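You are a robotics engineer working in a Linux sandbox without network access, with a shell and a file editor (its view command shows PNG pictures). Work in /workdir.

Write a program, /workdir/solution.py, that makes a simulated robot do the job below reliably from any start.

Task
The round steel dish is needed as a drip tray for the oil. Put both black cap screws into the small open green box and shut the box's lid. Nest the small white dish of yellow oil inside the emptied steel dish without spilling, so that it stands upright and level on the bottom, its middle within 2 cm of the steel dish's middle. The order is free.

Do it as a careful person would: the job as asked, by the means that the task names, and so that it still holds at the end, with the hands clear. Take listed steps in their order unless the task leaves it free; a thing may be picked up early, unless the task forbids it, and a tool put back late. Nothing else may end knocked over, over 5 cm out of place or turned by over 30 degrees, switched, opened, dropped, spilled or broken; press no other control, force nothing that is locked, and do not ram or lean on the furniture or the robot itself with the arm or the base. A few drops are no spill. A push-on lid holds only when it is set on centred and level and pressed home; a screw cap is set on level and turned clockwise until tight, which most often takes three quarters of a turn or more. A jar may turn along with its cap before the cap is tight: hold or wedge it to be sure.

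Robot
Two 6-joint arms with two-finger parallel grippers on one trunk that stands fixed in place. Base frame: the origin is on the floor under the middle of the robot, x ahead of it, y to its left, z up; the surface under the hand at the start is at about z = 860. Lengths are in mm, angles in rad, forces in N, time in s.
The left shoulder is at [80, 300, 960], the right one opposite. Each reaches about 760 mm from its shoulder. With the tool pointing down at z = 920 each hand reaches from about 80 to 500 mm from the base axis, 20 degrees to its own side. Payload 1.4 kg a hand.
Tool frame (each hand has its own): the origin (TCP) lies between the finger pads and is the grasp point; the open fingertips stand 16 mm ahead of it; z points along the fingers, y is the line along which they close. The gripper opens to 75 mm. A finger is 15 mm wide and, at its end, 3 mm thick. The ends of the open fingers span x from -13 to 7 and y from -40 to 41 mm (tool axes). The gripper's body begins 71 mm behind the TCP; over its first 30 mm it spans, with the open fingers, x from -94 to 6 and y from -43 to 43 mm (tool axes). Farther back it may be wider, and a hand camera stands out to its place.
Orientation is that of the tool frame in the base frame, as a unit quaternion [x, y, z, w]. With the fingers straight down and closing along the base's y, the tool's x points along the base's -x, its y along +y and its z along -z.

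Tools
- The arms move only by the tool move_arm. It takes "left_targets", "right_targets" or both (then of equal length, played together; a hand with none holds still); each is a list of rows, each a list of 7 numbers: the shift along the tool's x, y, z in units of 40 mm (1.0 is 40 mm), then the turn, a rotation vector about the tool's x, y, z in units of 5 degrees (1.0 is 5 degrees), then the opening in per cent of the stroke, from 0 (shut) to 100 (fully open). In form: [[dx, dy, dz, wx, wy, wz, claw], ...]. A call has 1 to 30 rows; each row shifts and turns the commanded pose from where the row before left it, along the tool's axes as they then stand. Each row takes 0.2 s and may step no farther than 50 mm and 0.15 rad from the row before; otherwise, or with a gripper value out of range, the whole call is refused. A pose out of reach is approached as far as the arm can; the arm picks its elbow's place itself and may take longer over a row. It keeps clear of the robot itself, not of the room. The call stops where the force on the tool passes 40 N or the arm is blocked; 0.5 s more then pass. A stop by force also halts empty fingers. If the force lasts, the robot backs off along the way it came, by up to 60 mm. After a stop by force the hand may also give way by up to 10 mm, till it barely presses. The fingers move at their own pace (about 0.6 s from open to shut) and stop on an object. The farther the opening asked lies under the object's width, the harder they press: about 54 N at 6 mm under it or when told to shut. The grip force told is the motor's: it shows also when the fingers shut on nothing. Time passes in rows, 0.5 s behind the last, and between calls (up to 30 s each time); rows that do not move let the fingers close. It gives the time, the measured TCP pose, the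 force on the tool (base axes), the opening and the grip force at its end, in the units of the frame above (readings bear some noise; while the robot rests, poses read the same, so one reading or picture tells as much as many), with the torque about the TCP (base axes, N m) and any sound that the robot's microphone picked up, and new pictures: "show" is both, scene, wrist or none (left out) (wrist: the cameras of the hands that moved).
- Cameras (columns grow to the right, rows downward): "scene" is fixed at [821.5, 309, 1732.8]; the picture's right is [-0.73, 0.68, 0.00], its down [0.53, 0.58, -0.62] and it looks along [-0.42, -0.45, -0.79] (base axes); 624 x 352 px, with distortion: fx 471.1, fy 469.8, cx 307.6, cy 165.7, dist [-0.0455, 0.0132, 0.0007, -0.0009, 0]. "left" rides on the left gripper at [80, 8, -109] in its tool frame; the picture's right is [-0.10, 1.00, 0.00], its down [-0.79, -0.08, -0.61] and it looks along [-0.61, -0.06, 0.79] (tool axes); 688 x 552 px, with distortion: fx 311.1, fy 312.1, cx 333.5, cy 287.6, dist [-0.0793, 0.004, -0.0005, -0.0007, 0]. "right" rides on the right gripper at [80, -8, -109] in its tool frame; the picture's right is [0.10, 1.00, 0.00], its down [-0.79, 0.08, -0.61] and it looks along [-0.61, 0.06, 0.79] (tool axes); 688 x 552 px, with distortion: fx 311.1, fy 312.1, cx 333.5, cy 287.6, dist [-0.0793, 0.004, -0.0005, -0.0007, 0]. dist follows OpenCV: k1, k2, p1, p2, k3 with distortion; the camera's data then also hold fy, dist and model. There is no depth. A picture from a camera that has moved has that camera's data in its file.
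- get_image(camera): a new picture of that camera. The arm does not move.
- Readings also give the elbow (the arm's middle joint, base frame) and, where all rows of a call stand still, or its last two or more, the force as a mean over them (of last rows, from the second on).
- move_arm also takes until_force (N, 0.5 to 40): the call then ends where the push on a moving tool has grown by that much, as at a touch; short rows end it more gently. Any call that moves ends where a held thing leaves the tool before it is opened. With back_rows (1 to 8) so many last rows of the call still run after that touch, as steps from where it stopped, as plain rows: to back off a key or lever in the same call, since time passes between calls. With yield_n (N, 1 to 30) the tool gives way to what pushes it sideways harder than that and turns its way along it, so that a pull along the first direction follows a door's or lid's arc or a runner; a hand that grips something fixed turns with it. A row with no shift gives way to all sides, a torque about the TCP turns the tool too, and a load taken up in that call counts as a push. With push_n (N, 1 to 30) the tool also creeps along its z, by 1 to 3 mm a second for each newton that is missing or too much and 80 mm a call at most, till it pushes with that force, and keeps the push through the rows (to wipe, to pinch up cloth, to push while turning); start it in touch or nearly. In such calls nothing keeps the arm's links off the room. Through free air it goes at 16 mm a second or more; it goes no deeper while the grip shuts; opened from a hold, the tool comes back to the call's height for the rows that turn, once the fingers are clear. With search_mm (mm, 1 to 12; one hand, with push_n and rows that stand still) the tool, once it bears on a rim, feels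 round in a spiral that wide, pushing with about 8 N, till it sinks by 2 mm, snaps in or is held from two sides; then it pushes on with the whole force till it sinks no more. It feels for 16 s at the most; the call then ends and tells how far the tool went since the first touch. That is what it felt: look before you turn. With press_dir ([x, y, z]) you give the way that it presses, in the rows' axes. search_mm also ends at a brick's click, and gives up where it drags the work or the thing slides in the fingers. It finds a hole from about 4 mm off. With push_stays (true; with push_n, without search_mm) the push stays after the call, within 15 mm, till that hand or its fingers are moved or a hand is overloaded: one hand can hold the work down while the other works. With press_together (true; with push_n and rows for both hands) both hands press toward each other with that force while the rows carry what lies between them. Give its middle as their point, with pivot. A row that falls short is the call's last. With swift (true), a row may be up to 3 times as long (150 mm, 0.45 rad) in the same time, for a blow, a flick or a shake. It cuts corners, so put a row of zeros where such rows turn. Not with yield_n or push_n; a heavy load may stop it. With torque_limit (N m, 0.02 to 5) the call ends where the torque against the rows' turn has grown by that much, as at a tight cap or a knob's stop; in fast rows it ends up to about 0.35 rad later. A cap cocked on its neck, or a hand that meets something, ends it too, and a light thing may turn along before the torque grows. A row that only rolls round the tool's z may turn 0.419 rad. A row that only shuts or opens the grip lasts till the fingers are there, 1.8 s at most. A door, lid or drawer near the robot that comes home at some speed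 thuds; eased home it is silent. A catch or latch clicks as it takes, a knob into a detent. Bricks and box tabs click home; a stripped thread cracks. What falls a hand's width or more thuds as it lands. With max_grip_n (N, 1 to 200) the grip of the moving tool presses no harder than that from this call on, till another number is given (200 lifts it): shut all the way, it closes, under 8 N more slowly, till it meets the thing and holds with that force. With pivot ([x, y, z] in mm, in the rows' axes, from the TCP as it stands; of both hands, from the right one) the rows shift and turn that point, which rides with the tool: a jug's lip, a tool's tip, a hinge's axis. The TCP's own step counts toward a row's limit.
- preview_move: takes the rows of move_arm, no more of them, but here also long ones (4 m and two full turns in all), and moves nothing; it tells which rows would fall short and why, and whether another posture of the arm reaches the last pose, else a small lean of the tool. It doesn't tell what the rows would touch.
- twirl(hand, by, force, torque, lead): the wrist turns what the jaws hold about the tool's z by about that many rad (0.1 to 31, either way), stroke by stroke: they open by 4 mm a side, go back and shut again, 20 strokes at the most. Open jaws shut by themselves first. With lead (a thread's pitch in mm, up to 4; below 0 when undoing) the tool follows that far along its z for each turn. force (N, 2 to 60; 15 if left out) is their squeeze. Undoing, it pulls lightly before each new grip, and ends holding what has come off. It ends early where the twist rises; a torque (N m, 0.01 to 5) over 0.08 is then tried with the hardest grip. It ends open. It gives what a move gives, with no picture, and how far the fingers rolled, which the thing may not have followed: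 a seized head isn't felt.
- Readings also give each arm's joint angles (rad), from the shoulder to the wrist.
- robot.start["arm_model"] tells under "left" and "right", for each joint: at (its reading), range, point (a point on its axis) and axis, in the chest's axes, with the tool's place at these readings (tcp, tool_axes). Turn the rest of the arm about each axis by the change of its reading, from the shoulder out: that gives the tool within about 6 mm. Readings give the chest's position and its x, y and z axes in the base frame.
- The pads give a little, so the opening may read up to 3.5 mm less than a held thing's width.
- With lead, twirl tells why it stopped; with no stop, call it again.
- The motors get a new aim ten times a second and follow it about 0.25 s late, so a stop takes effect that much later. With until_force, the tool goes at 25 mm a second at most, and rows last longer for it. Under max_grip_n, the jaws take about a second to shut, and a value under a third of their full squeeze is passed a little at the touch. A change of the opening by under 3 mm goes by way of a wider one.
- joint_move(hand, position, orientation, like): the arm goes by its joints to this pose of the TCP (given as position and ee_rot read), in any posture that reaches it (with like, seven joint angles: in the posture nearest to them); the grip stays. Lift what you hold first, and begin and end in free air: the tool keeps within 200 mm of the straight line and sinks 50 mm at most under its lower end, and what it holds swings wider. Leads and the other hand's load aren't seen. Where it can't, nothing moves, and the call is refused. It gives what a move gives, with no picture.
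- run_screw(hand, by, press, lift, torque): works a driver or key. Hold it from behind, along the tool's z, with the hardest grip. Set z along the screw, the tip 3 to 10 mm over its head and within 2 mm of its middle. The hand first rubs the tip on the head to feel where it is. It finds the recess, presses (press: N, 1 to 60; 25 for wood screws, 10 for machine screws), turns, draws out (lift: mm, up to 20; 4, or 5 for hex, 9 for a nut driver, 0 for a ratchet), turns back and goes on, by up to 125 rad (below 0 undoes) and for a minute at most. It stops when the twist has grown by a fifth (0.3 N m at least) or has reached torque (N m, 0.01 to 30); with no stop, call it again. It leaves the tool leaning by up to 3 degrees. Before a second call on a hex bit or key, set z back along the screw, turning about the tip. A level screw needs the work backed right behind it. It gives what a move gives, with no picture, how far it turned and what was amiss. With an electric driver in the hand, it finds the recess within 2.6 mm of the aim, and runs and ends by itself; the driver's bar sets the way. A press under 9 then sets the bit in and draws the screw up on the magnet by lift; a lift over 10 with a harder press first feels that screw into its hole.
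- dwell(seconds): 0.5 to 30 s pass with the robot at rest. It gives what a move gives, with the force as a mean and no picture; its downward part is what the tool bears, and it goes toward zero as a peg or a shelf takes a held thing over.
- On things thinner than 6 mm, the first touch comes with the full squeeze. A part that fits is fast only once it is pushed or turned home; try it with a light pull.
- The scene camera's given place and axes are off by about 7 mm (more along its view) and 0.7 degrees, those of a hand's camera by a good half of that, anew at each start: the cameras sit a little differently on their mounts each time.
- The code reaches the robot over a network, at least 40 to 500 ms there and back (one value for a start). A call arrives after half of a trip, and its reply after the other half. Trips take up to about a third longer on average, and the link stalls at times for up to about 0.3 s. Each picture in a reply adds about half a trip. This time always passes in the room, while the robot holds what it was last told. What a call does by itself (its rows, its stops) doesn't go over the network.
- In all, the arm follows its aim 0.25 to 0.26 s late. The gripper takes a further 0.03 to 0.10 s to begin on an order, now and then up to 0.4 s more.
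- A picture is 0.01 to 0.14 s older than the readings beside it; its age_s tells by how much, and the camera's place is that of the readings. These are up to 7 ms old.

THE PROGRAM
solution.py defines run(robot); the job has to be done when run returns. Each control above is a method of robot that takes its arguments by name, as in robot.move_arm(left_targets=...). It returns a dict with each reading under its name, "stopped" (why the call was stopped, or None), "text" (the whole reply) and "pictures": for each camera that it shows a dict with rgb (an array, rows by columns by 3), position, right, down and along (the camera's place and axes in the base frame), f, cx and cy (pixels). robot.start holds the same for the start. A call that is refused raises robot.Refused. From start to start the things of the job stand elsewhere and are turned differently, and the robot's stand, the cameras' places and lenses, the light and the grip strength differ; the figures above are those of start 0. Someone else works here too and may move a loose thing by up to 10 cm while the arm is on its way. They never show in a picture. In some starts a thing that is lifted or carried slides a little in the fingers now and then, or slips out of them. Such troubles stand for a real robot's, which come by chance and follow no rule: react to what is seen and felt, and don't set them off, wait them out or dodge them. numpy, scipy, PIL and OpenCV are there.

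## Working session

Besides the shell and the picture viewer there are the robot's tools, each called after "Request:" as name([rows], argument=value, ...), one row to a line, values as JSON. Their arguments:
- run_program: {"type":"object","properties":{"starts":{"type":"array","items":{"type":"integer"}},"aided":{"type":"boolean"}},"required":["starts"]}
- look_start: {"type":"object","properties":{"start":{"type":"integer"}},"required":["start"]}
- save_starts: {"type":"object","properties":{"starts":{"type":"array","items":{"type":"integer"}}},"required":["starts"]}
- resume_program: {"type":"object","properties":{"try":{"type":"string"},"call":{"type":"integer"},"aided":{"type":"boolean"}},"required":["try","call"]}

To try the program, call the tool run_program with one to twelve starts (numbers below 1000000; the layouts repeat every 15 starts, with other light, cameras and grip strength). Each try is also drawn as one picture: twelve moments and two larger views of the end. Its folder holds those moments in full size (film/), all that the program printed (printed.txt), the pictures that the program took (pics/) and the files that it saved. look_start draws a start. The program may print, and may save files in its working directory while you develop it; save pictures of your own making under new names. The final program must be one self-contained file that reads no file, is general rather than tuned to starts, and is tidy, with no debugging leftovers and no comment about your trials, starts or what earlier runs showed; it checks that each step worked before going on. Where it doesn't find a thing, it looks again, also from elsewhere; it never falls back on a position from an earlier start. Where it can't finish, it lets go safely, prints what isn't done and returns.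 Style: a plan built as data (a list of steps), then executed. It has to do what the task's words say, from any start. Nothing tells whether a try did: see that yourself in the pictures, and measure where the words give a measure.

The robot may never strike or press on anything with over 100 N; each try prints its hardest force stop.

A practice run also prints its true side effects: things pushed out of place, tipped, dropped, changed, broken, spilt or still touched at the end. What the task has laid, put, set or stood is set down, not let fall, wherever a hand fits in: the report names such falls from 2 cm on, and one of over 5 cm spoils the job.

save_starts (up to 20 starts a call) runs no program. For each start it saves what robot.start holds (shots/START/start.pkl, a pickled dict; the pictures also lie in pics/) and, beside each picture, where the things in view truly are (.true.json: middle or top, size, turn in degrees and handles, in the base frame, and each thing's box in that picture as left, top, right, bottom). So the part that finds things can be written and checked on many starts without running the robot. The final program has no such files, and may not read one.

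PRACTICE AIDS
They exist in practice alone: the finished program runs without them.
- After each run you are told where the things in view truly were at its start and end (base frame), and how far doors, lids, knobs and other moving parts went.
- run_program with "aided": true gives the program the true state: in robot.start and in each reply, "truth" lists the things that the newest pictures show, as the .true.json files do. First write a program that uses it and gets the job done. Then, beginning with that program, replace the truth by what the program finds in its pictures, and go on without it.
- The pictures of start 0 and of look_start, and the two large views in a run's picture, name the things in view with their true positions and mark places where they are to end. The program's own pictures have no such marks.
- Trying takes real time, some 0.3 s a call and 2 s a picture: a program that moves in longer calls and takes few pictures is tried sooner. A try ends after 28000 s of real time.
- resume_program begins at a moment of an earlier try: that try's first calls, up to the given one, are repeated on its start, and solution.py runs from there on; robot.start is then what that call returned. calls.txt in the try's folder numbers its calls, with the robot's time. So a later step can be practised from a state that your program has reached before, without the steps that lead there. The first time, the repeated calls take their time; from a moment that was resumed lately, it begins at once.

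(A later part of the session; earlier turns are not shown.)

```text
truly, parts that move: cap screw box lid turns from 0 (shut) to 150 (open) degrees: 120 at the start, 120 to 120 on the way, 120 at the end; lock washer box lid turns from 0 (shut) to 150 (open) degrees: -0 at the start, -0 to -0 on the way, -0 at the end; parts scale tare button slides from 0 (shut) to 2 (open) mm: -0 at the start, -0 to -0 on the way, -0 at the end; button slides from 0 (shut) to 2 (open) mm: -0 at the start, -0 to -0 on the way, -0 at the end; taper plug box lid turns from 0 (shut) to 150 (open) degrees: -0 at the start, -0 to -0 on the way, -0 at the end; clamp arm turns from 0 (shut) to 90 (open) degrees: -0 at the start, -0 to -0 on the way, -0 at the end; clamp lever turns from 0 (shut) to 40 (open) degrees: -0 at the start, -0 to -0 on the way, -0 at the end
up right t 1.7 cmd [ 396.9 -303.5 1005. ] err [-0.9 -0.7 -6.6] [-0.1  0.6 -0.1] F [1.6, 1.5, -1.2] w 74.9 None
box 14 right t 3.4 cmd [ 496.5 -245.4 1005. ] err [-1.7 -3.   2.6] [-0.  -0.2 -0.2] F [-10.3, -1.2, -5.6] w 74.9 None
box 25 right t 5.5 cmd [ 556. -238. 1000.] err [-3.4 -1.3  4. ] [-0.   0.2 -0.1] F [1.7, 0.4, 1.6] w 12.5 None
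dish 19 right t 7.5 cmd [ 477.   -78.2 1000. ] err [1.  0.7 5.8] [ 0.5 -0.8 -0. ] F [-3.1, -1.3, -1.3] w 74.9 None
dish 30 right t 9.2 cmd [530. -25. 965.] err [-1.4 -1.9  5.3] [ 0.3 -0.2 -0.2] F [3.2, 1.2, 3.0] w 44.9 None
dish 22 right t 10.7 cmd [530. -75. 940.] err [-1.9  2.4  2.5] [ 0.1 -0.3  0.2] F [3.1, 1.7, 0.3] w 44.9 None
x 19 right t 12.3 cmd [ 477.   -78.2 1000. ] err [-0.1 -0.5 -7.1] [-0.2  0.6 -0.1] F [-6.9, -4.6, -4.1] w 74.9 None
None right t 14.4 cmd [ 380. -300. 1000.] err [ 2.9 -1.5 -0.4] [-0.3 -0.1 -0. ] F [1.9, 2.5, -0.7] w 74.9 None
up left t 16.2 cmd [ 307.5  300.3 1005.7] err [-2.6  0.4 -4.3] [ 0.2  0.6 -0.3] F [-0.7, -0.1, -2.1] w 74.9 None
oil 20 left t 19.7 cmd [393.2 265.3 960. ] err [0.7 0.8 3.5] [ 0.1 -0.5  0.4] F [-0.4, 0.6, 2.6] w 74.9 None
oil 20 left t 21.5 cmd [393.2 265.3 925. ] err [-0.3  0.2  3.2] [-0.1 -0.6  0.2] F [0.3, 0.6, 1.3] w 30.4 None
dish 20 left t 24.0 cmd [496.3 -24.9 960. ] err [-1.3  0.8  2.8] [ 0.1 -0.4  0.5] F [-9.1, 7.7, -3.6] w 3.0 None
None left t 27.6 cmd [496.3 -24.9 960. ] err [-2.6 -2.1 -7.2] [ 0.3  0.7 -0.9] F [-2.0, 1.1, -1.8] w 3.0 None
dish 20 left t 30.9 cmd [496.3 -24.9 960. ] err [-1.7 -1.2 -1.8] [ 0.7 -0.3 -0.8] F [8.0, -4.9, 2.4] w 3.0 None
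x 20 left t 33.5 cmd [393.2 265.3 960. ] err [1.  1.4 0.6] [ 0.5  0.6 -0.2] F [5.3, -0.4, 2.0] w 30.0 None
oil 20 left t 34.5 cmd [393.2 265.3 925. ] err [2.1 0.4 6.5] [ 0.4 -0.6 -0.2] F [-0.9, 0.2, 3.0] w 30.0 None

start 4: the program ran to its end; ended at 34 s after 16 calls; force stops 0; side effects: none; picture: runs/004_start4/film.png
truly, at the start (base frame, mm): cap screw middle [580.0, 25.0, 890.0], turned -90.0 degrees; cap screw middle [580.0, -25.0, 890.0], turned -90.0 degrees; cap screw box lid middle [724.0, -176.0, 941.0], turned to 120.0 degrees (shut 0.0, open 150.0); dish of linseed oil middle [485.0, 163.0, 875.0], turned 97.0 degrees; parts dish top [580.0, 0.0, 874.0], turned -90.0 degrees; cap screw box middle [684.0, -193.0, 887.0], turned 113.0 degrees; steel parts dish middle [580.0, 0.0, 881.0], turned -90.0 degrees; button middle [756.0, -350.0, 884.0], slid to -0.0 (shut 0.0, open 2.0); lock washer box lid middle [753.0, 249.0, 903.0], turned to -0.0 degrees (shut 0.0, open 150.0); lock washer box middle [755.0, 249.0, 881.0], turned -100.0 degrees; wood moisture meter middle [775.0, -350.0, 872.0], turned -90.0 degrees; taper plug box middle [793.0, 144.0, 887.0], turned -91.0 degrees; taper plug box lid middle [795.0, 144.0, 914.0], turned to -0.0 degrees (shut 0.0, open 150.0); parts scale tare button middle [739.0, -565.0, 879.0], slid to -0.0 (shut 0.0, open 2.0)
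truly, at the end (base frame, mm): cap screw middle [552.0, 13.0, 890.0], turned -94.0 degrees; cap screw box top [684.0, -193.0, 862.0], turned 113.0 degrees; cap screw middle [580.0, -25.0, 890.0], turned -90.0 degrees; cap screw box lid middle [724.0, -176.0, 941.0], turned to 120.0 degrees (shut 0.0, open 150.0); dish of linseed oil middle [485.0, 163.0, 875.0], turned 97.0 degrees; parts dish top [580.0, 0.0, 874.0], turned -90.0 degrees; steel parts dish middle [580.0, 0.0, 881.0], turned -90.0 degrees; lock washer box lid middle [753.0, 249.0, 903.0], turned to -0.0 degrees (shut 0.0, open 150.0); lock washer box middle [755.0, 249.0, 881.0], turned -100.0 degrees; cap screw box middle [684.0, -193.0, 887.0], turned 113.0 degrees; taper plug box lid middle [795.0, 144.0, 914.0], turned to -0.0 degrees (shut 0.0, open 150.0); taper plug box middle [793.0, 144.0, 887.0], turned -91.0 degrees; button middle [756.0, -350.0, 884.0], slid to -0.0 (shut 0.0, open 2.0); wood moisture meter middle [775.0, -350.0, 872.0], turned -90.0 degrees
truly, parts that move: cap screw box lid turns from 0 (shut) to 150 (open) degrees: 120 at the start, 120 to 120 on the way, 120 at the end; button slides from 0 (shut) to 2 (open) mm: -0 at the start, -0 to -0 on the way, -0 at the end; lock washer box lid turns from 0 (shut) to 150 (open) degrees: -0 at the start, -0 to -0 on the way, -0 at the end; taper plug box lid turns from 0 (shut) to 150 (open) degrees: -0 at the start, -0 to -0 on the way, -0 at the end; parts scale tare button slides from 0 (shut) to 2 (open) mm: -0 at the start, -0 to -0 on the way, -0 at the end; clamp arm turns from 0 (shut) to 90 (open) degrees: -0 at the start, -0 to -0 on the way, -0 at the end; clamp lever turns from 0 (shut) to 40 (open) degrees: -0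 at the start, -0 to -0 on the way, -0 at the end
up right t 1.7 cmd [ 398.4 -300.3 1004.3] err [-0.5  1.5 -7.6] [-0.1  1.   0.1] F [-2.4, -0.4, -3.7] w 75.0 None
box 41 right t 3.9 cmd [ 624.9 -203.1 1005. ] err [-1.2 -0.4  3.6] [ 0.3 -0.2 -0.4] F [-13.5, -1.9, -5.5] w 75.0 None
box 53 right t 5.4 cmd [ 684. -193. 1000.] err [-2.3 -0.6  9.7] [ 0.3 -0.8 -0.2] F [0.7, -0.2, 0.9] w 11.6 None
dish 33 right t 7.7 cmd [ 528.  -30. 1000.] err [-0.9 -2.9 10.4] [ 0.7 -1.   0. ] F [-10.8, -6.5, -5.4] w 75.0 None
dish 45 right t 9.2 cmd [580.  25. 965.] err [ 1.9 -2.9  4.8] [ 0.1  0.1 -0.2] F [-3.2, -2.5, -0.2] w 45.0 None
dish 37 right t 10.5 cmd [580. -25. 940.] err [3.4 0.6 8.6] [ 0.6 -0.7  0.2] F [9.3, 5.8, 3.2] w 45.0 None
x 33 right t 11.9 cmd [ 528.  -30. 1000.] err [-2.  -2.  -3.5] [-0.4  0.7 -0. ] F [-9.1, -6.2, -5.8] w 75.0 None
None right t 14.2 cmd [ 380. -300. 1000.] err [3.4 1.4 0.3] [-0.1 -0.1  0.1] F [3.0, 1.6, 0.3] w 75.0 None
up left t 16.0 cmd [ 395.6  300.7 1007.6] err [ 1.5  0.7 -5.8] [ 0.   0.6 -0.1] F [4.6, 0.3, 0.5] w 75.0 None
oil 20 left t 19.8 cmd [445.  175.9 960. ] err [0.6 2.7 4.3] [ 0.1 -0.   0.6] F [-1.2, 1.5, 1.5] w 75.0 None
oil 20 left t 21.5 cmd [445.  175.9 925. ] err [1.4 2.8 3.1] [ 0.1 -0.4  0.5] F [0.6, 1.1, 1.9] w 30.4 None
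dish 22 left t 23.5 cmd [543.6  21.  960. ] err [-1.1  4.4  0.6] [0.6 0.5 0.7] F [-3.4, 3.6, -0.9] w 2.8 None
None left t 27.0 cmd [543.6  21.  960. ] err [-1.2 -1.4 -7.6] [ 0.6  1.  -0.5] F [12.1, -7.3, 2.6] w 2.8 None
dish 22 left t 30.2 cmd [543.6  21.  960. ] err [ 0.5 -2.5 -1.4] [ 0.4 -0.3 -0.6] F [3.1, -1.3, 0.8] w 2.8 None
x 20 left t 32.3 cmd [445.  175.9 960. ] err [-0.  -1.1 -5.6] [ 0.5  0.2 -0.1] F [1.9, -1.7, -1.1] w 29.8 None
oil 20 left t 33.4 cmd [445.  175.9 925. ] err [ 1.9 -1.   8. ] [ 0.3 -0.9  0.1] F [0.5, -1.6, 2.1] w 29.8 None

start 5: the program ran to its end; ended at 35 s after 16 calls; force stops 0; side effects: none; picture: runs/004_start5/film.png
truly, at the start (base frame, mm): cap screw middle [580.0, -25.0, 890.0], turned -90.0 degrees; cap screw box top [542.0, -290.0, 862.0], turned -167.0 degrees; cap screw middle [580.0, -75.0, 890.0], turned -90.0 degrees; cap screw box lid middle [532.0, -248.0, 941.0], turned to 120.0 degrees (shut 0.0, open 150.0); dish of linseed oil middle [625.0, 128.0, 875.0], turned 30.0 degrees; parts dish top [580.0, -50.0, 874.0], turned -90.0 degrees; cap screw box middle [542.0, -290.0, 887.0], turned -167.0 degrees; steel parts dish middle [580.0, -50.0, 881.0], turned -90.0 degrees; lock washer box lid middle [753.0, 199.0, 903.0], turned to -0.0 degrees (shut 0.0, open 150.0); lock washer box middle [755.0, 199.0, 881.0], turned -100.0 degrees; wood moisture meter middle [775.0, -400.0, 872.0], turned -90.0 degrees; taper plug box middle [793.0, 94.0, 887.0], turned -91.0 degrees; taper plug box lid middle [795.0, 94.0, 914.0], turned to -0.0 degrees (shut 0.0, open 150.0)
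truly, at the end (base frame, mm): cap screw middle [580.0, -25.0, 890.0], turned -90.0 degrees; cap screw box top [542.0, -289.0, 862.0], turned -167.0 degrees; cap screw middle [580.0, -75.0, 890.0], turned -90.0 degrees; cap screw box lid middle [532.0, -247.0, 941.0], turned to 120.1 degrees (shut 0.0, open 150.0); dish of linseed oil middle [625.0, 128.0, 875.0], turned 30.0 degrees; parts dish top [580.0, -50.0, 874.0], turned -90.0 degrees; lock washer box lid middle [753.0, 199.0, 903.0], turned to -0.0 degrees (shut 0.0, open 150.0); lock washer box middle [755.0, 199.0, 881.0], turned -100.0 degrees; steel parts dish middle [580.0, -50.0, 881.0], turned -90.0 degrees; cap screw box middle [542.0, -289.0, 887.0], turned -167.0 degrees; taper plug box middle [793.0, 94.0, 887.0], turned -91.0 degrees; taper plug box lid middle [795.0, 94.0, 914.0], turned to -0.0 degrees (shut 0.0, open 150.0); rusty cup brush middle [904.0, 198.0, 898.0], turned 160.0 degrees; screw bag middle [901.0, 317.0, 871.0], turned -90.0 degrees; stripping disc middle [928.0, 127.0, 905.0], turned -91.0 degrees; clamp lever middle [919.0, 30.0, 869.0], turned to -0.0 degrees (shut 0.0, open 40.0)
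truly, parts that move: cap screw box lid turns from 0 (shut) to 150 (open) degrees: 120 at the start, 120 to 120.1 on the way, 120.1 at the end; lock washer box lid turns from 0 (shut) to 150 (open) degrees: -0 at the start, -0 to -0 on the way, -0 at the end; taper plug box lid turns from 0 (shut) to 150 (open) degrees: -0 at the start, -0 to -0 on the way, -0 at the end; parts scale tare button slides from 0 (shut) to 2 (open) mm: -0 at the start, -0 to -0 on the way, -0 at the end; button slides from 0 (shut) to 2 (open) mm: -0 at the start, -0 to -0 on the way, -0 at the end; clamp arm turns from 0 (shut) to 90 (open) degrees: -0 at the start, -0 to -0 on the way, -0 at the end; clamp lever turns from 0 (shut) to 40 (open) degrees: -0 at the start, -0 to -0 on the way, -0 at the end
up right t 1.8 cmd [ 397.9 -303.  1004.4] err [-0.9  0.9 -3.9] [-0.1  0.6 -0.1] F [-4.4, 0.1, -3.6] w 75.1 None
box 12 right t 3.3 cmd [ 482.  -291.2 1005. ] err [-0.5  1.   2. ] [-0.1 -0.3  0.2] F [-9.7, 0.3, -4.8] w 75.1 None
box 21 right t 5.4 cmd [ 542. -290. 1000.] err [-3.5  1.1  1.4] [-0.  -0.2  0.3] F [-7.1, -0.8, -3.4] w 11.5 None
dish 29 right t 7.7 cmd [ 525.9  -76.  1000. ] err [-5.5 -1.4  3.6] [ 0.3 -0.1 -0.3] F [-10.8, -4.6, -4.6] w 74.7 None
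dish 39 right t 9.8 cmd [580. -25. 965.] err [-4.1 -0.7  3.1] [ 0.   0.3 -0.3] F [-6.9, -3.7, -2.1] w 44.8 None
dish 32 right t 11.3 cmd [580. -75. 940.] err [-0.9  0.9  4.7] [ 0.1 -0.7  0.1] F [0.8, 0.2, 0.0] w 44.8 None
x 29 right t 12.9 cmd [ 525.9  -76.  1000. ] err [ 0.8 -1.4 -5. ] [-0.2  0.2 -0.3] F [-0.4, -1.5, -1.7] w 74.7 None
None right t 15.0 cmd [ 380. -300. 1000.] err [ 2.7 -0.9 -2.6] [ 0.  -0.2 -0.2] F [5.7, 0.1, 2.4] w 74.7 None
up left t 16.9 cmd [ 397.7  300.1 1004.7] err [ 0.2 -1.2 -5. ] [ 0.2  0.9 -0.3] F [5.0, 0.2, 0.6] w 75.1 None
oil 20 left t 20.9 cmd [584.8 140.2 960. ] err [-0.3  3.1  5.2] [-0.2 -0.6  0.6] F [-7.3, 3.3, -1.0] w 75.1 None
oil 20 left t 22.8 cmd [584.8 140.2 925. ] err [-1.   1.3 -7.2] [0.3 0.9 0.4] F [3.0, -0.9, -1.3] w 30.3 None
dish 28 left t 24.7 cmd [545.2 -26.5 960. ] err [-2.5 -0.5  3.7] [-0.6 -0.2  0.1] F [-10.2, 8.3, -4.0] w 2.2 None
None left t 28.2 cmd [545.2 -26.5 960. ] err [-2.4 -1.9 -7.9] [ 0.8  1.  -0.8] F [-2.7, 0.5, -2.0] w 2.2 None
dish 28 left t 31.6 cmd [545.2 -26.5 960. ] err [-0.1 -0.9 -4.1] [ 0.4 -0.  -0.4] F [2.2, -1.5, 0.1] w 2.2 None
x 20 left t 33.5 cmd [584.8 140.2 960. ] err [-1.2 -2.1 -0.7] [-0.3 -0.2 -0.1] F [5.5, -1.7, 0.5] w 30.3 None
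oil 20 left t 34.6 cmd [584.8 140.2 925. ] err [ -3.1  -0.6 -10. ] [-0.1  1.2  0. ] F [6.9, -2.4, 1.0] w 30.3 None

start 6: the program ran to its end; ended at 29 s after 16 calls; force stops 0; side effects: none; picture: runs/004_start6/film.png
truly, at the start (base frame, mm): cap screw middle [530.0, -75.0, 890.0], turned -90.0 degrees; cap screw box top [682.0, -243.0, 862.0], turned -179.0 degrees; cap screw middle [530.0, -125.0, 890.0], turned -90.0 degrees; cap screw box lid middle [681.0, -200.0, 941.0], turned to 120.0 degrees (shut 0.0, open 150.0); dish of linseed oil middle [511.0, 176.0, 875.0], turned 117.0 degrees; parts dish top [530.0, -100.0, 874.0], turned -90.0 degrees; steel parts dish middle [530.0, -100.0, 881.0], turned -90.0 degrees; cap screw box middle [682.0, -243.0, 887.0], turned -179.0 degrees; lock washer box lid middle [703.0, 149.0, 903.0], turned to -0.0 degrees (shut 0.0, open 150.0); lock washer box middle [705.0, 149.0, 881.0], turned -100.0 degrees; button middle [706.0, -450.0, 884.0], slid to -0.0 (shut 0.0, open 2.0); wood moisture meter middle [725.0, -450.0, 872.0], turned -90.0 degrees; screw bag middle [851.0, 267.0, 871.0], turned -90.0 degrees; taper plug box middle [743.0, 44.0, 887.0], turned -91.0 degrees; taper plug box lid middle [745.0, 44.0, 914.0], turned to -0.0 degrees (shut 0.0, open 150.0)
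truly, at the end (base frame, mm): cap screw middle [530.0, -75.0, 890.0], turned -90.0 degrees; cap screw box top [682.0, -243.0, 862.0], turned -179.0 degrees; cap screw middle [530.0, -125.0, 890.0], turned -90.0 degrees; cap screw box lid middle [681.0, -200.0, 941.0], turned to 120.0 degrees (shut 0.0, open 150.0); dish of linseed oil middle [511.0, 176.0, 875.0], turned 117.0 degrees; parts dish top [530.0, -100.0, 874.0], turned -90.0 degrees; lock washer box lid middle [703.0, 149.0, 903.0], turned to -0.0 degrees (shut 0.0, open 150.0); lock washer box middle [705.0, 149.0, 881.0], turned -100.0 degrees; steel parts dish middle [530.0, -100.0, 881.0], turned -90.0 degrees; taper plug box lid middle [745.0, 44.0, 914.0], turned to -0.0 degrees (shut 0.0, open 150.0); taper plug box middle [743.0, 44.0, 887.0], turned -91.0 degrees; cap screw box middle [682.0, -243.0, 887.0], turned -179.0 degrees; screw bag middle [851.0, 267.0, 871.0], turned -90.0 degrees; button middle [706.0, -450.0, 884.0], slid to -0.0 (shut 0.0, open 2.0); rusty cup brush middle [854.0, 148.0, 898.0], turned 160.0 degrees; wood moisture meter middle [725.0, -450.0, 872.0], turned -90.0 degrees
truly, parts that move: cap screw box lid turns from 0 (shut) to 150 (open) degrees: 120 at the start, 120 to 120 on the way, 120 at the end; lock washer box lid turns from 0 (shut) to 150 (open) degrees: -0 at the start, -0 to -0 on the way, -0 at the end; button slides from 0 (shut) to 2 (open) mm: -0 at the start, -0 to -0 on the way, -0 at the end; taper plug box lid turns from 0 (shut) to 150 (open) degrees: -0 at the start, -0 to -0 on the way, -0 at the end; clamp arm turns from 0 (shut) to 90 (open) degrees: -0 at the start, -0 to -0 on the way, -0 at the end; clamp lever turns from 0 (shut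) to 40 (open) degrees: -0 at the start, -0 to -0 on the way, -0 at the end
up right t 1.6 cmd [ 396.  -301.1 1005.1] err [ 0.4 -0.7 -5.2] [ 0.1  0.6 -0.1] F [-1.1, 0.2, -2.5] w 75.1 None
box 39 right t 3.5 cmd [ 622.3 -248.5 1005. ] err [-3.3 -2.4  5.4] [ 0.3  0.1 -0.2] F [-7.3, -0.2, -2.0] w 75.1 None
box 51 right t 5.0 cmd [ 682. -243. 1000.] err [-0.9 -1.7  8.2] [ 0.1 -0.5 -0.1] F [-1.0, -1.0, 1.1] w 11.5 None
dish 15 right t 7.0 cmd [ 474.8 -123.5 1000. ] err [ 0.7 -0.9 -3.4] [-0.5  0.3  0.3] F [7.5, 3.2, 2.9] w 75.1 None
dish 25 right t 8.1 cmd [530. -75. 965.] err [-2.5 -4.3  2.4] [-0.   0.4 -0.2] F [-12.4, -6.3, -4.4] w 45.1 None
dish 18 right t 9.1 cmd [ 530. -125.  940.] err [0.1 1.7 8.9] [ 0.4 -1.2  0.1] F [2.7, 1.5, 3.0] w 45.1 None
x 15 right t 10.2 cmd [ 474.8 -123.5 1000. ] err [ 0.8 -0.6 -6.2] [-0.4  0.7  0.1] F [-3.3, -2.3, -4.1] w 75.1 None
None right t 11.9 cmd [ 380. -300. 1000.] err [ 0.4 -0.6 -1.9] [-0.1  0.2 -0. ] F [5.3, 1.4, 3.3] w 75.1 None
up left t 13.5 cmd [ 398.9  301.1 1006.1] err [-2.  -0.2 -5.9] [ 0.1  0.7 -0.1] F [0.7, 0.4, -3.0] w 75.1 None
oil 20 left t 16.9 cmd [470.5 187.1 960. ] err [0.2 1.4 5.7] [-0.  -0.8  0.4] F [0.4, -0.1, 1.5] w 75.1 None
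oil 20 left t 18.3 cmd [470.5 187.1 925. ] err [0.5 0.8 5.1] [-0.1 -0.7  0.4] F [1.5, -0.1, 0.6] w 30.3 None
dish 26 left t 20.1 cmd [498.  -72.8 960. ] err [0.7 2.  4.9] [-0.3 -0.5  0.6] F [-8.5, 9.1, -3.8] w 2.6 None
None left t 23.3 cmd [498.  -72.8 960. ] err [-2.7 -2.5 -9. ] [ 0.7  0.7 -0.9] F [-0.6, -0.4, -0.4] w 2.6 None
dish 26 left t 26.3 cmd [498.  -72.8 960. ] err [-0.6 -1.4 -2.6] [ 0.4 -0.5 -0.5] F [-1.1, 1.7, 0.4] w 2.6 None
x 20 left t 28.2 cmd [470.5 187.1 960. ] err [ 2.5 -1.2 -1.9] [0.2 0.1 0.1] F [8.1, -2.0, 1.6] w 29.6 None
oil 20 left t 28.9 cmd [470.5 187.1 925. ] err [ 3.  -1.9  7. ] [-0.  -1.1  0.2] F [1.8, -0.7, 3.4] w 29.6 None

start 7: the program ran to its end; ended at 32 s after 16 calls; force stops 0; side effects: none; picture: runs/004_start7/film.png
truly, at the start (base frame, mm): cap screw middle [530.0, -75.0, 890.0], turned -90.0 degrees; cap screw box top [509.0, -405.0, 862.0], turned 148.0 degrees; cap screw middle [530.0, -125.0, 890.0], turned -90.0 degrees; cap screw box lid middle [532.0, -368.0, 941.0], turned to 120.0 degrees (shut 0.0, open 150.0); dish of linseed oil middle [560.0, 122.0, 875.0], turned -106.0 degrees; parts dish top [530.0, -100.0, 874.0], turned -90.0 degrees; cap screw box middle [509.0, -405.0, 887.0], turned 148.0 degrees; steel parts dish middle [530.0, -100.0, 881.0], turned -90.0 degrees; lock washer box lid middle [703.0, 149.0, 903.0], turned to -0.0 degrees (shut 0.0, open 150.0); lock washer box middle [705.0, 149.0, 881.0], turned -100.0 degrees; button middle [706.0, -450.0, 884.0], slid to -0.0 (shut 0.0, open 2.0); wood moisture meter middle [725.0, -450.0, 872.0], turned -90.0 degrees; screw bag middle [851.0, 267.0, 871.0], turned -90.0 degrees; taper plug box middle [743.0, 44.0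, 887.0], turned -91.0 degrees; taper plug box lid middle [745.0, 44.0, 914.0], turned to -0.0 degrees (shut 0.0, open 150.0)
truly, at the end (base frame, mm): cap screw middle [530.0, -75.0, 890.0], turned -90.0 degrees; cap screw box top [509.0, -405.0, 862.0], turned 148.0 degrees; cap screw middle [530.0, -125.0, 890.0], turned -90.0 degrees; cap screw box lid middle [532.0, -368.0, 941.0], turned to 120.0 degrees (shut 0.0, open 150.0); dish of linseed oil middle [560.0, 122.0, 875.0], turned -106.0 degrees; parts dish top [530.0, -100.0, 874.0], turned -90.0 degrees; lock washer box lid middle [703.0, 149.0, 903.0], turned to -0.0 degrees (shut 0.0, open 150.0); lock washer box middle [705.0, 149.0, 881.0], turned -100.0 degrees; cap screw box middle [509.0, -405.0, 887.0], turned 148.0 degrees; steel parts dish middle [530.0, -100.0, 881.0], turned -90.0 degrees; taper plug box middle [743.0, 44.0, 887.0], turned -91.0 degrees; taper plug box lid middle [745.0, 44.0, 914.0], turned to -0.0 degrees (shut 0.0, open 150.0); screw bag middle [851.0, 267.0, 871.0], turned -90.0 degrees; rusty cup brush middle [854.0, 148.0, 898.0], turned 160.0 degrees; stripping disc middle [878.0, 77.0, 905.0], turned -91.0 degrees; button middle [706.0, -450.0, 884.0], slid to -0.0 (shut 0.0, open 2.0)
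truly, parts that move: cap screw box lid turns from 0 (shut) to 150 (open) degrees: 120 at the start, 120 to 120 on the way, 120 at the end; lock washer box lid turns from 0 (shut) to 150 (open) degrees: -0 at the start, -0 to -0 on the way, -0 at the end; button slides from 0 (shut) to 2 (open) mm: -0 at the start, -0 to -0 on the way, -0 at the end; taper plug box lid turns from 0 (shut) to 150 (open) degrees: -0 at the start, -0 to -0 on the way, -0 at the end; parts scale tare button slides from 0 (shut) to 2 (open) mm: -0 at the start, -0 to -0 on the way, -0 at the end; clamp arm turns from 0 (shut) to 90 (open) degrees: -0 at the start, -0 to -0 on the way, -0 at the end; clamp lever turns from 0 (shut) to 40 (open) degrees: -0 at the start, -0 to -0 on the way, -0 at the end
up right t 1.7 cmd [ 396.8 -299.8 1005. ] err [ 0.1 -0.2 -6.8] [-0.   0.9  0.1] F [-0.6, 0.0, -2.4] w 75.1 None
box 10 right t 3.2 cmd [ 450.6 -391.3 1005. ] err [-0.5  1.2  1.6] [-0.2 -0.5  0.1] F [-6.4, 2.4, -3.2] w 75.1 None
box 17 right t 4.5 cmd [ 509. -405. 1000.] err [-1.2  0.5  1.6] [-0.2 -0.2  0.1] F [-0.1, -0.1, 0.2] w 11.9 None
dish 15 right t 7.0 cmd [ 474.8 -123.5 1000. ] err [ 1.5 -2.1 -0.5] [ 0.  -0.1 -0. ] F [-11.5, -5.2, -6.5] w 74.8 None
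dish 25 right t 8.4 cmd [530. -75. 965.] err [ 0.5 -3.4  2.6] [-0.1  0.1 -0. ] F [-7.0, -3.0, -2.8] w 44.9 None
dish 18 right t 9.7 cmd [ 530. -125.  940.] err [-0.2  0.3  4.2] [ 0.2 -0.6  0.2] F [-8.2, -1.7, -2.6] w 44.9 None
x 15 right t 11.1 cmd [ 474.8 -123.5 1000. ] err [ 2.5 -1.3 -6.7] [-0.4  0.7 -0. ] F [0.2, 0.1, -1.2] w 74.8 None
None right t 12.8 cmd [ 380. -300. 1000.] err [ 3.1  0.  -0.4] [-0.3  0.2 -0.4] F [6.1, 0.8, 2.9] w 74.8 None
up left t 14.6 cmd [ 398.8  300.  1005.4] err [ 0.1  0.7 -5.1] [ 0.1  0.9 -0.2] F [-0.6, -0.2, -3.3] w 75.1 None
oil 20 left t 18.3 cmd [520.4 136.1 960. ] err [-1.   3.4  2.2] [0.1 0.2 0.4] F [-5.8, 3.4, -1.0] w 75.1 None
oil 20 left t 19.9 cmd [520.4 136.1 925. ] err [1.3 1.8 6.3] [-0.3 -0.7  0.3] F [0.8, 0.5, 1.7] w 30.3 None
dish 26 left t 22.1 cmd [498.  -72.8 960. ] err [-1.4 -1.3  3.2] [-0.8 -0.2  0.2] F [-8.4, 9.4, -3.6] w 2.4 None
None left t 25.4 cmd [498.  -72.8 960. ] err [-1.5 -1.5 -7.4] [ 0.6  0.9 -0.8] F [6.2, -4.7, 1.6] w 2.4 None
dish 26 left t 28.6 cmd [498.  -72.8 960. ] err [ 0.2 -1.2  0.9] [ 0.2 -0.4 -0.2] F [8.5, -6.8, 3.0] w 2.4 None
x 20 left t 30.5 cmd [520.4 136.1 960. ] err [ 2.3 -2.7 -6.4] [0.2 0.5 0. ] F [11.3, -3.5, 2.4] w 30.3 None
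oil 20 left t 31.5 cmd [520.4 136.1 925. ] err [ 1.4 -1.8 -3.4] [ 0.1 -0.   0.1] F [9.9, -2.8, 2.0] w 30.3 None

start 8: the program ran to its end; ended at 33 s after 16 calls; force stops 0; side effects: none; picture: runs/004_start8/film.png
truly, at the start (base frame, mm): cap screw middle [580.0, -25.0, 890.0], turned -90.0 degrees; cap screw box top [610.0, -268.0, 862.0], turned -27.0 degrees; cap screw middle [580.0, -75.0, 890.0], turned -90.0 degrees; cap screw box lid middle [591.0, -307.0, 941.0], turned to 120.0 degrees (shut 0.0, open 150.0); dish of linseed oil middle [457.0, 117.0, 875.0], turned 173.0 degrees; parts dish top [580.0, -50.0, 874.0], turned -90.0 degrees; cap screw box middle [610.0, -268.0, 887.0], turned -27.0 degrees; steel parts dish middle [580.0, -50.0, 881.0], turned -90.0 degrees; lock washer box lid middle [753.0, 199.0, 903.0], turned to -0.0 degrees (shut 0.0, open 150.0); button middle [756.0, -400.0, 884.0], slid to -0.0 (shut 0.0, open 2.0); lock washer box middle [755.0, 199.0, 881.0], turned -100.0 degrees; wood moisture meter middle [775.0, -400.0, 872.0], turned -90.0 degrees; taper plug box middle [793.0, 94.0, 887.0], turned -91.0 degrees; taper plug box lid middle [795.0, 94.0, 914.0], turned to -0.0 degrees (shut 0.0, open 150.0)
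truly, at the end (base frame, mm): cap screw middle [580.0, -25.0, 890.0], turned -90.0 degrees; cap screw box top [610.0, -268.0, 862.0], turned -27.0 degrees; cap screw middle [580.0, -75.0, 890.0], turned -90.0 degrees; cap screw box lid middle [591.0, -307.0, 941.0], turned to 120.0 degrees (shut 0.0, open 150.0); dish of linseed oil middle [457.0, 117.0, 875.0], turned 173.0 degrees; parts dish top [580.0, -50.0, 874.0], turned -90.0 degrees; steel parts dish middle [580.0, -50.0, 881.0], turned -90.0 degrees; cap screw box middle [610.0, -268.0, 887.0], turned -27.0 degrees; lock washer box lid middle [753.0, 199.0, 903.0], turned to -0.0 degrees (shut 0.0, open 150.0); lock washer box middle [755.0, 199.0, 881.0], turned -100.0 degrees; taper plug box lid middle [795.0, 94.0, 914.0], turned to -0.0 degrees (shut 0.0, open 150.0); taper plug box middle [793.0, 94.0, 887.0], turned -91.0 degrees; button middle [756.0, -400.0, 884.0], slid to -0.0 (shut 0.0, open 2.0); wood moisture meter middle [775.0, -400.0, 872.0], turned -90.0 degrees
truly, parts that move: cap screw box lid turns from 0 (shut) to 150 (open) degrees: 120 at the start, 120 to 120 on the way, 120 at the end; lock washer box lid turns from 0 (shut) to 150 (open) degrees: -0 at the start, -0 to -0 on the way, -0 at the end; button slides from 0 (shut) to 2 (open) mm: -0 at the start, -0 to -0 on the way, -0 at the end; taper plug box lid turns from 0 (shut) to 150 (open) degrees: -0 at the start, -0 to -0 on the way, -0 at the end; parts scale tare button slides from 0 (shut) to 2 (open) mm: -0 at the start, -0 to -0 on the way, -0 at the end; clamp arm turns from 0 (shut) to 90 (open) degrees: -0 at the start, -0 to -0 on the way, -0 at the end; clamp lever turns from 0 (shut) to 40 (open) degrees: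 -0 at the start, -0 to -0 on the way, -0 at the end
up right t 1.7 cmd [ 396.8 -302.9 1004.3] err [-0.3 -0.2 -3.8] [-0.1  0.7 -0.2] F [0.8, -0.1, -3.7] w 75.0 None
box 24 right t 3.5 cmd [ 550.1 -271.5 1005. ] err [-3.3  0.3  3.3] [ 0.1 -0.1  0.1] F [-13.0, -1.3, -5.5] w 75.0 None
box 36 right t 5.4 cmd [ 610. -268. 1000.] err [-2.7  0.1  6.6] [ 0.2 -0.7  0.1] F [-0.5, -1.1, 2.2] w 11.8 None
dish 29 right t 7.5 cmd [ 525.9  -76.  1000. ] err [-2.6 -0.9  4.6] [ 0.4 -0.7  0.2] F [-9.9, -4.8, -4.5] w 74.7 None
dish 39 right t 9.0 cmd [580. -25. 965.] err [-0.6 -3.5  3.4] [ 0.1 -0.1 -0.3] F [8.4, 3.8, 3.8] w 44.6 None
dish 32 right t 10.4 cmd [580. -75. 940.] err [-0.7  0.7  7. ] [ 0.1 -0.5  0. ] F [-3.1, -0.2, -0.5] w 44.6 None
x 29 right t 11.8 cmd [ 525.9  -76.  1000. ] err [ 0.9  2.9 -4.9] [-0.3  0.5 -0.1] F [4.2, 1.0, -0.1] w 74.7 None
None right t 13.8 cmd [ 380. -300. 1000.] err [4.3 3.  1.4] [-0.1 -0.4 -0. ] F [5.4, 0.3, 2.1] w 74.7 None
up left t 15.7 cmd [ 397.   299.4 1005.3] err [-0.9 -0.9 -4.7] [ 0.3  0.7 -0.2] F [-1.1, -0.1, -1.9] w 75.0 None
oil 20 left t 19.6 cmd [418.9 134.6 960. ] err [-0.3  2.2  3.7] [-0.2 -0.5  0.5] F [-3.9, 1.7, -0.3] w 75.0 None
oil 20 left t 21.3 cmd [418.9 134.6 925. ] err [-1.5  1.4  4. ] [-0.2 -0.4  0.4] F [0.0, 1.2, 1.4] w 29.8 None
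dish 28 left t 23.3 cmd [545.2 -26.5 960. ] err [2.8 2.9 7.1] [-0.6 -0.7  0.4] F [-7.8, 7.5, -3.4] w 1.7 None
None left t 26.7 cmd [545.2 -26.5 960. ] err [-1.3 -2.4 -8.2] [ 0.6  0.7 -0.8] F [9.5, -5.4, 2.1] w 1.7 None
dish 28 left t 29.9 cmd [545.2 -26.5 960. ] err [-1.  -1.4 -0.9] [ 0.3 -0.5 -0.4] F [-2.1, -0.1, -1.6] w 1.7 None
x 20 left t 31.9 cmd [418.9 134.6 960. ] err [-0.6 -0.2 -0.8] [ 0.2 -0.2 -0.1] F [6.6, -1.6, 2.2] w 29.8 None
oil 20 left t 33.0 cmd [418.9 134.6 925. ] err [-2.5  0.3  5.2] [ 0.1 -0.7 -0. ] F [1.4, -0.1, 1.5] w 29.8 None

start 9: the program ran to its end; ended at 32 s after 16 calls; force stops 0; side effects: none; picture: runs/004_start9/film.png
truly, at the start (base frame, mm): cap screw middle [580.0, -75.0, 890.0], turned -90.0 degrees; cap screw middle [580.0, -125.0, 890.0], turned -90.0 degrees; cap screw box lid middle [670.0, -343.0, 941.0], turned to 120.0 degrees (shut 0.0, open 150.0); dish of linseed oil middle [610.0, 62.0, 875.0], turned 6.0 degrees; parts dish top [580.0, -100.0, 874.0], turned -90.0 degrees; steel parts dish middle [580.0, -100.0, 881.0], turned -90.0 degrees; cap screw box middle [713.0, -343.0, 887.0], turned -89.0 degrees; lock washer box lid middle [753.0, 149.0, 903.0], turned to -0.0 degrees (shut 0.0, open 150.0); lock washer box middle [755.0, 149.0, 881.0], turned -100.0 degrees; button middle [756.0, -450.0, 884.0], slid to -0.0 (shut 0.0, open 2.0); wood moisture meter middle [775.0, -450.0, 872.0], turned -90.0 degrees
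truly, at the end (base frame, mm): cap screw middle [555.0, -93.0, 890.0], turned -87.0 degrees; cap screw box top [713.0, -343.0, 862.0], turned -89.0 degrees; cap screw middle [580.0, -125.0, 890.0], turned -90.0 degrees; cap screw box lid middle [670.0, -343.0, 941.0], turned to 120.0 degrees (shut 0.0, open 150.0); dish of linseed oil middle [610.0, 62.0, 875.0], turned 6.0 degrees; parts dish top [580.0, -100.0, 874.0], turned -90.0 degrees; steel parts dish middle [580.0, -100.0, 881.0], turned -90.0 degrees; lock washer box lid middle [753.0, 149.0, 903.0], turned to -0.0 degrees (shut 0.0, open 150.0); lock washer box middle [755.0, 149.0, 881.0], turned -100.0 degrees; taper plug box lid middle [795.0, 44.0, 914.0], turned to -0.0 degrees (shut 0.0, open 150.0); taper plug box middle [793.0, 44.0, 887.0], turned -91.0 degrees; rusty cup brush middle [904.0, 148.0, 898.0], turned 160.0 degrees; cap screw box middle [713.0, -343.0, 887.0], turned -89.0 degrees; screw bag middle [901.0, 267.0, 871.0], turned -90.0 degrees; stripping disc middle [928.0, 77.0, 905.0], turned -91.0 degrees; clamp lever middle [919.0, -20.0, 869.0], turned to -0.0 degrees (shut 0.0, open 40.0)
truly, parts that move: cap screw box lid turns from 0 (shut) to 150 (open) degrees: 120 at the start, 120 to 120 on the way, 120 at the end; lock washer box lid turns from 0 (shut) to 150 (open) degrees: -0 at the start, -0 to -0 on the way, -0 at the end; button slides from 0 (shut) to 2 (open) mm: -0 at the start, -0 to -0 on the way, -0 at the end; parts scale tare button slides from 0 (shut) to 2 (open) mm: -0 at the start, -0 to -0 on the way, -0 at the end; taper plug box lid turns from 0 (shut) to 150 (open) degrees: -0 at the start, -0 to -0 on the way, -0 at the end; clamp arm turns from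 0 (shut) to 90 (open) degrees: -0 at the start, -0 to -0 on the way, -0 at the end; clamp lever turns from 0 (shut) to 40 (open) degrees: -0 at the start, -0 to -0 on the way, -0 at the end
up right t 1.7 cmd [ 398.7 -299.1 1004.7] err [-0.6 -0.5 -5.6] [0.1 0.7 0.1] F [-0.1, -0.6, -3.5] w 75.0 None
box 45 right t 3.7 cmd [ 653.1 -339.1 1005. ] err [0.2 2.9 5.9] [-0.1 -0.4  0.4] F [-12.0, 2.0, -4.5] w 75.0 None
box 57 right t 5.5 cmd [ 713. -343. 1000.] err [-2.2  2.6  8.3] [-0.  -0.1  0.2] F [-4.4, -0.2, -0.5] w 11.8 None
dish 25 right t 7.8 cmd [ 524.  -121.5 1000. ] err [ 1.4 -1.5  7.6] [ 0.3 -1.2 -0.1] F [-11.4, -5.5, -5.5] w 75.0 None
dish 35 right t 9.0 cmd [580. -75. 965.] err [-1.1 -1.4  8.3] [ 0.2 -0.9 -0.4] F [1.4, 0.5, 1.6] w 45.1 None
dish 28 right t 10.3 cmd [ 580. -125.  940.] err [0.2 1.9 3.3] [ 0.3 -0.5  0.2] F [-10.0, -2.9, -3.0] w 45.1 None
x 25 right t 11.5 cmd [ 524.  -121.5 1000. ] err [ 2.4 -1.4 -1.8] [ 0.1 -0.2 -0.1] F [1.5, 0.1, 1.3] w 75.0 None
None right t 13.4 cmd [ 380. -300. 1000.] err [ 2.8  0.1 -1. ] [-0.1 -0.2  0.1] F [-0.6, 0.6, -1.3] w 75.0 None
up left t 15.1 cmd [ 398.5  299.5 1005.5] err [-0.4 -0.2 -6.9] [ 0.3  1.1 -0.2] F [2.9, -0.4, -0.8] w 75.0 None
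oil 22 left t 18.9 cmd [571.5  78.7 960. ] err [0.1 2.1 4.4] [-0.2 -0.8  0.4] F [-3.1, 1.7, -1.0] w 75.0 None
oil 20 left t 20.5 cmd [571.5  78.7 925. ] err [-0.7  1.3  4.8] [ 0.3 -0.3  0.2] F [2.6, -1.7, 1.5] w 30.5 None
dish 34 left t 22.4 cmd [546.7 -74.4 960. ] err [-3.  -1.3  4.7] [-0.6  0.   0.1] F [7.3, -5.3, 2.2] w 2.8 None
None left t 25.6 cmd [546.7 -74.4 960. ] err [ -2.7  -3.  -11.5] [ 1.   1.1 -0.6] F [-1.5, -0.1, -1.0] w 2.8 None
dish 34 left t 28.7 cmd [546.7 -74.4 960. ] err [ 0.4 -0.6  5.7] [-0.  -1.1 -0.4] F [-6.3, 3.4, -1.1] w 2.8 None
x 22 left t 30.3 cmd [571.5  78.7 960. ] err [-3.1 -3.  -8.1] [ 0.2  0.9 -0.3] F [3.8, -1.2, -0.7] w 29.7 None
oil 20 left t 31.4 cmd [571.5  78.7 925. ] err [-3.2 -1.2  1.1] [-0.   0.3 -0.1] F [-11.0, 3.7, -2.1] w 29.7 None

start 12: the program ran to its end; ended at 33 s after 16 calls; force stops 0; side effects: none; picture: runs/004_start12/film.png
truly, at the start (base frame, mm): cap screw middle [630.0, 75.0, 890.0], turned -90.0 degrees; cap screw box top [504.0, -171.0, 862.0], turned 150.0 degrees; cap screw middle [630.0, 25.0, 890.0], turned -90.0 degrees; cap screw box lid middle [526.0, -134.0, 941.0], turned to 120.0 degrees (shut 0.0, open 150.0); dish of linseed oil middle [652.0, 258.0, 875.0], turned -41.0 degrees; parts dish top [630.0, 50.0, 874.0], turned -90.0 degrees; cap screw box middle [504.0, -171.0, 887.0], turned 150.0 degrees; steel parts dish middle [630.0, 50.0, 881.0], turned -90.0 degrees; lock washer box lid middle [803.0, 299.0, 903.0], turned to -0.0 degrees (shut 0.0, open 150.0); lock washer box middle [805.0, 299.0, 881.0], turned -100.0 degrees; button middle [806.0, -300.0, 884.0], slid to -0.0 (shut 0.0, open 2.0); wood moisture meter middle [825.0, -300.0, 872.0],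 turned -90.0 degrees; parts scale tare button middle [789.0, -515.0, 879.0], slid to -0.0 (shut 0.0, open 2.0)
truly, at the end (base frame, mm): cap screw middle [604.0, 60.0, 890.0], turned -87.0 degrees; cap screw box top [504.0, -171.0, 862.0], turned 150.0 degrees; cap screw middle [630.0, 25.0, 890.0], turned -90.0 degrees; cap screw box lid middle [526.0, -134.0, 941.0], turned to 120.0 degrees (shut 0.0, open 150.0); dish of linseed oil middle [652.0, 258.0, 875.0], turned -41.0 degrees; parts dish top [630.0, 50.0, 874.0], turned -90.0 degrees; lock washer box lid middle [803.0, 299.0, 903.0], turned to -0.0 degrees (shut 0.0, open 150.0); lock washer box middle [805.0, 299.0, 881.0], turned -100.0 degrees; steel parts dish middle [630.0, 50.0, 881.0], turned -90.0 degrees; cap screw box middle [504.0, -171.0, 887.0], turned 150.0 degrees; taper plug box middle [843.0, 194.0, 887.0], turned -91.0 degrees; taper plug box lid middle [845.0, 194.0, 914.0], turned to -0.0 degrees (shut 0.0, open 150.0); rusty cup brush middle [954.0, 298.0, 898.0], turned 160.0 degrees; screw bag middle [951.0, 417.0, 871.0], turned -90.0 degrees; stripping disc middle [978.0, 227.0, 905.0], turned -91.0 degrees; clamp lever middle [969.0, 130.0, 869.0], turned to -0.0 degrees (shut 0.0, open 40.0)
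truly, parts that move: cap screw box lid turns from 0 (shut) to 150 (open) degrees: 120 at the start, 120 to 120 on the way, 120 at the end; lock washer box lid turns from 0 (shut) to 150 (open) degrees: -0 at the start, -0 to -0 on the way, -0 at the end; button slides from 0 (shut) to 2 (open) mm: -0 at the start, -0 to -0 on the way, -0 at the end; parts scale tare button slides from 0 (shut) to 2 (open) mm: -0 at the start, -0 to -0 on the way, -0 at the end; taper plug box lid turns from 0 (shut) to 150 (open) degrees: -0 at the start, -0 to -0 on the way, -0 at the end; clamp arm turns from 0 (shut) to 90 (open) degrees: -0 at the start, -0 to -0 on the way, -0 at the end; clamp lever turns from 0 (shut) to 40 (open) degrees: -0 at the start, -0 to -0 on the way, -0 at the end
up right t 1.7 cmd [ 396.6 -300.8 1004.5] err [-2.  -0.2 -5.6] [0.  0.9 0. ] F [-2.1, 0.5, -4.2] w 75.0 None
box 10 right t 3.3 cmd [ 446.4 -187.7 1005. ] err [-2.7 -4.1  1.3] [ 0.  -0.3 -0.4] F [-3.7, -1.2, -2.8] w 75.0 None
box 17 right t 4.7 cmd [ 504. -171. 1000.] err [-3.3 -3.4  2.9] [ 0.   0.  -0.1] F [-12.2, -3.5, -6.0] w 12.0 None
dish 47 right t 6.9 cmd [ 578.9   18.6 1000. ] err [-3.5 -0.9  3. ] [-0.2  0.5 -0.1] F [-11.5, -9.0, -4.1] w 75.0 None
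dish 61 right t 8.3 cmd [630.  75. 965.] err [-0.8 -3.2  7.6] [ 0.3  0.1 -0.3] F [-12.1, -8.1, -2.1] w 45.0 None
dish 52 right t 9.8 cmd [630.  25. 940.] err [-1.7  1.9  6.4] [ 0.3 -0.3  0.2] F [-12.6, -6.7, -3.5] w 45.0 None
x 47 right t 11.1 cmd [ 578.9   18.6 1000. ] err [ 0.7 -2.  -3.7] [-0.1  0.1 -0.2] F [8.9, 5.7, 1.7] w 75.0 None
None right t 13.8 cmd [ 380. -300. 1000.] err [ 1.5 -2.3  1. ] [-0.1  0.1  0.1] F [5.3, 0.6, 3.0] w 75.0 None
up left t 15.7 cmd [ 399.6  299.1 1006. ] err [ 0.9  0.4 -5.4] [ 0.   1.  -0.2] F [-1.3, 0.4, -2.6] w 75.0 None
oil 21 left t 19.1 cmd [610.1 261.  960. ] err [-1.2  2.5  1. ] [ 0.1 -0.1  0.4] F [-4.7, 0.7, -2.2] w 75.0 None
oil 20 left t 20.7 cmd [610.1 261.  925. ] err [-1.8  2.6 -7.5] [0.3 0.9 0.3] F [9.1, -2.6, 1.7] w 29.8 None
dish 27 left t 22.7 cmd [591.5  66.9 960. ] err [1.1 0.7 1.5] [-0.3  0.1  0.4] F [-12.3, 6.5, -5.8] w 1.8 None
None left t 26.1 cmd [591.5  66.9 960. ] err [-0.8 -2.  -8.2] [ 0.3  1.2 -0.7] F [13.6, -6.6, 3.0] w 1.8 None
dish 27 left t 29.3 cmd [591.5  66.9 960. ] err [ 0.3 -0.8 -2.9] [ 0.5  0.1 -0.5] F [-6.3, 1.4, -2.4] w 1.8 None
x 21 left t 31.3 cmd [610.1 261.  960. ] err [-0.6 -1.1  5.5] [-0.  -0.9 -0.3] F [-13.5, -1.2, -5.0] w 29.8 None
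oil 20 left t 32.3 cmd [610.1 261.  925. ] err [-2.3 -0.2 -2.5] [-0.2  0.6 -0.2] F [4.4, 0.8, 0.6] w 29.8 None
```

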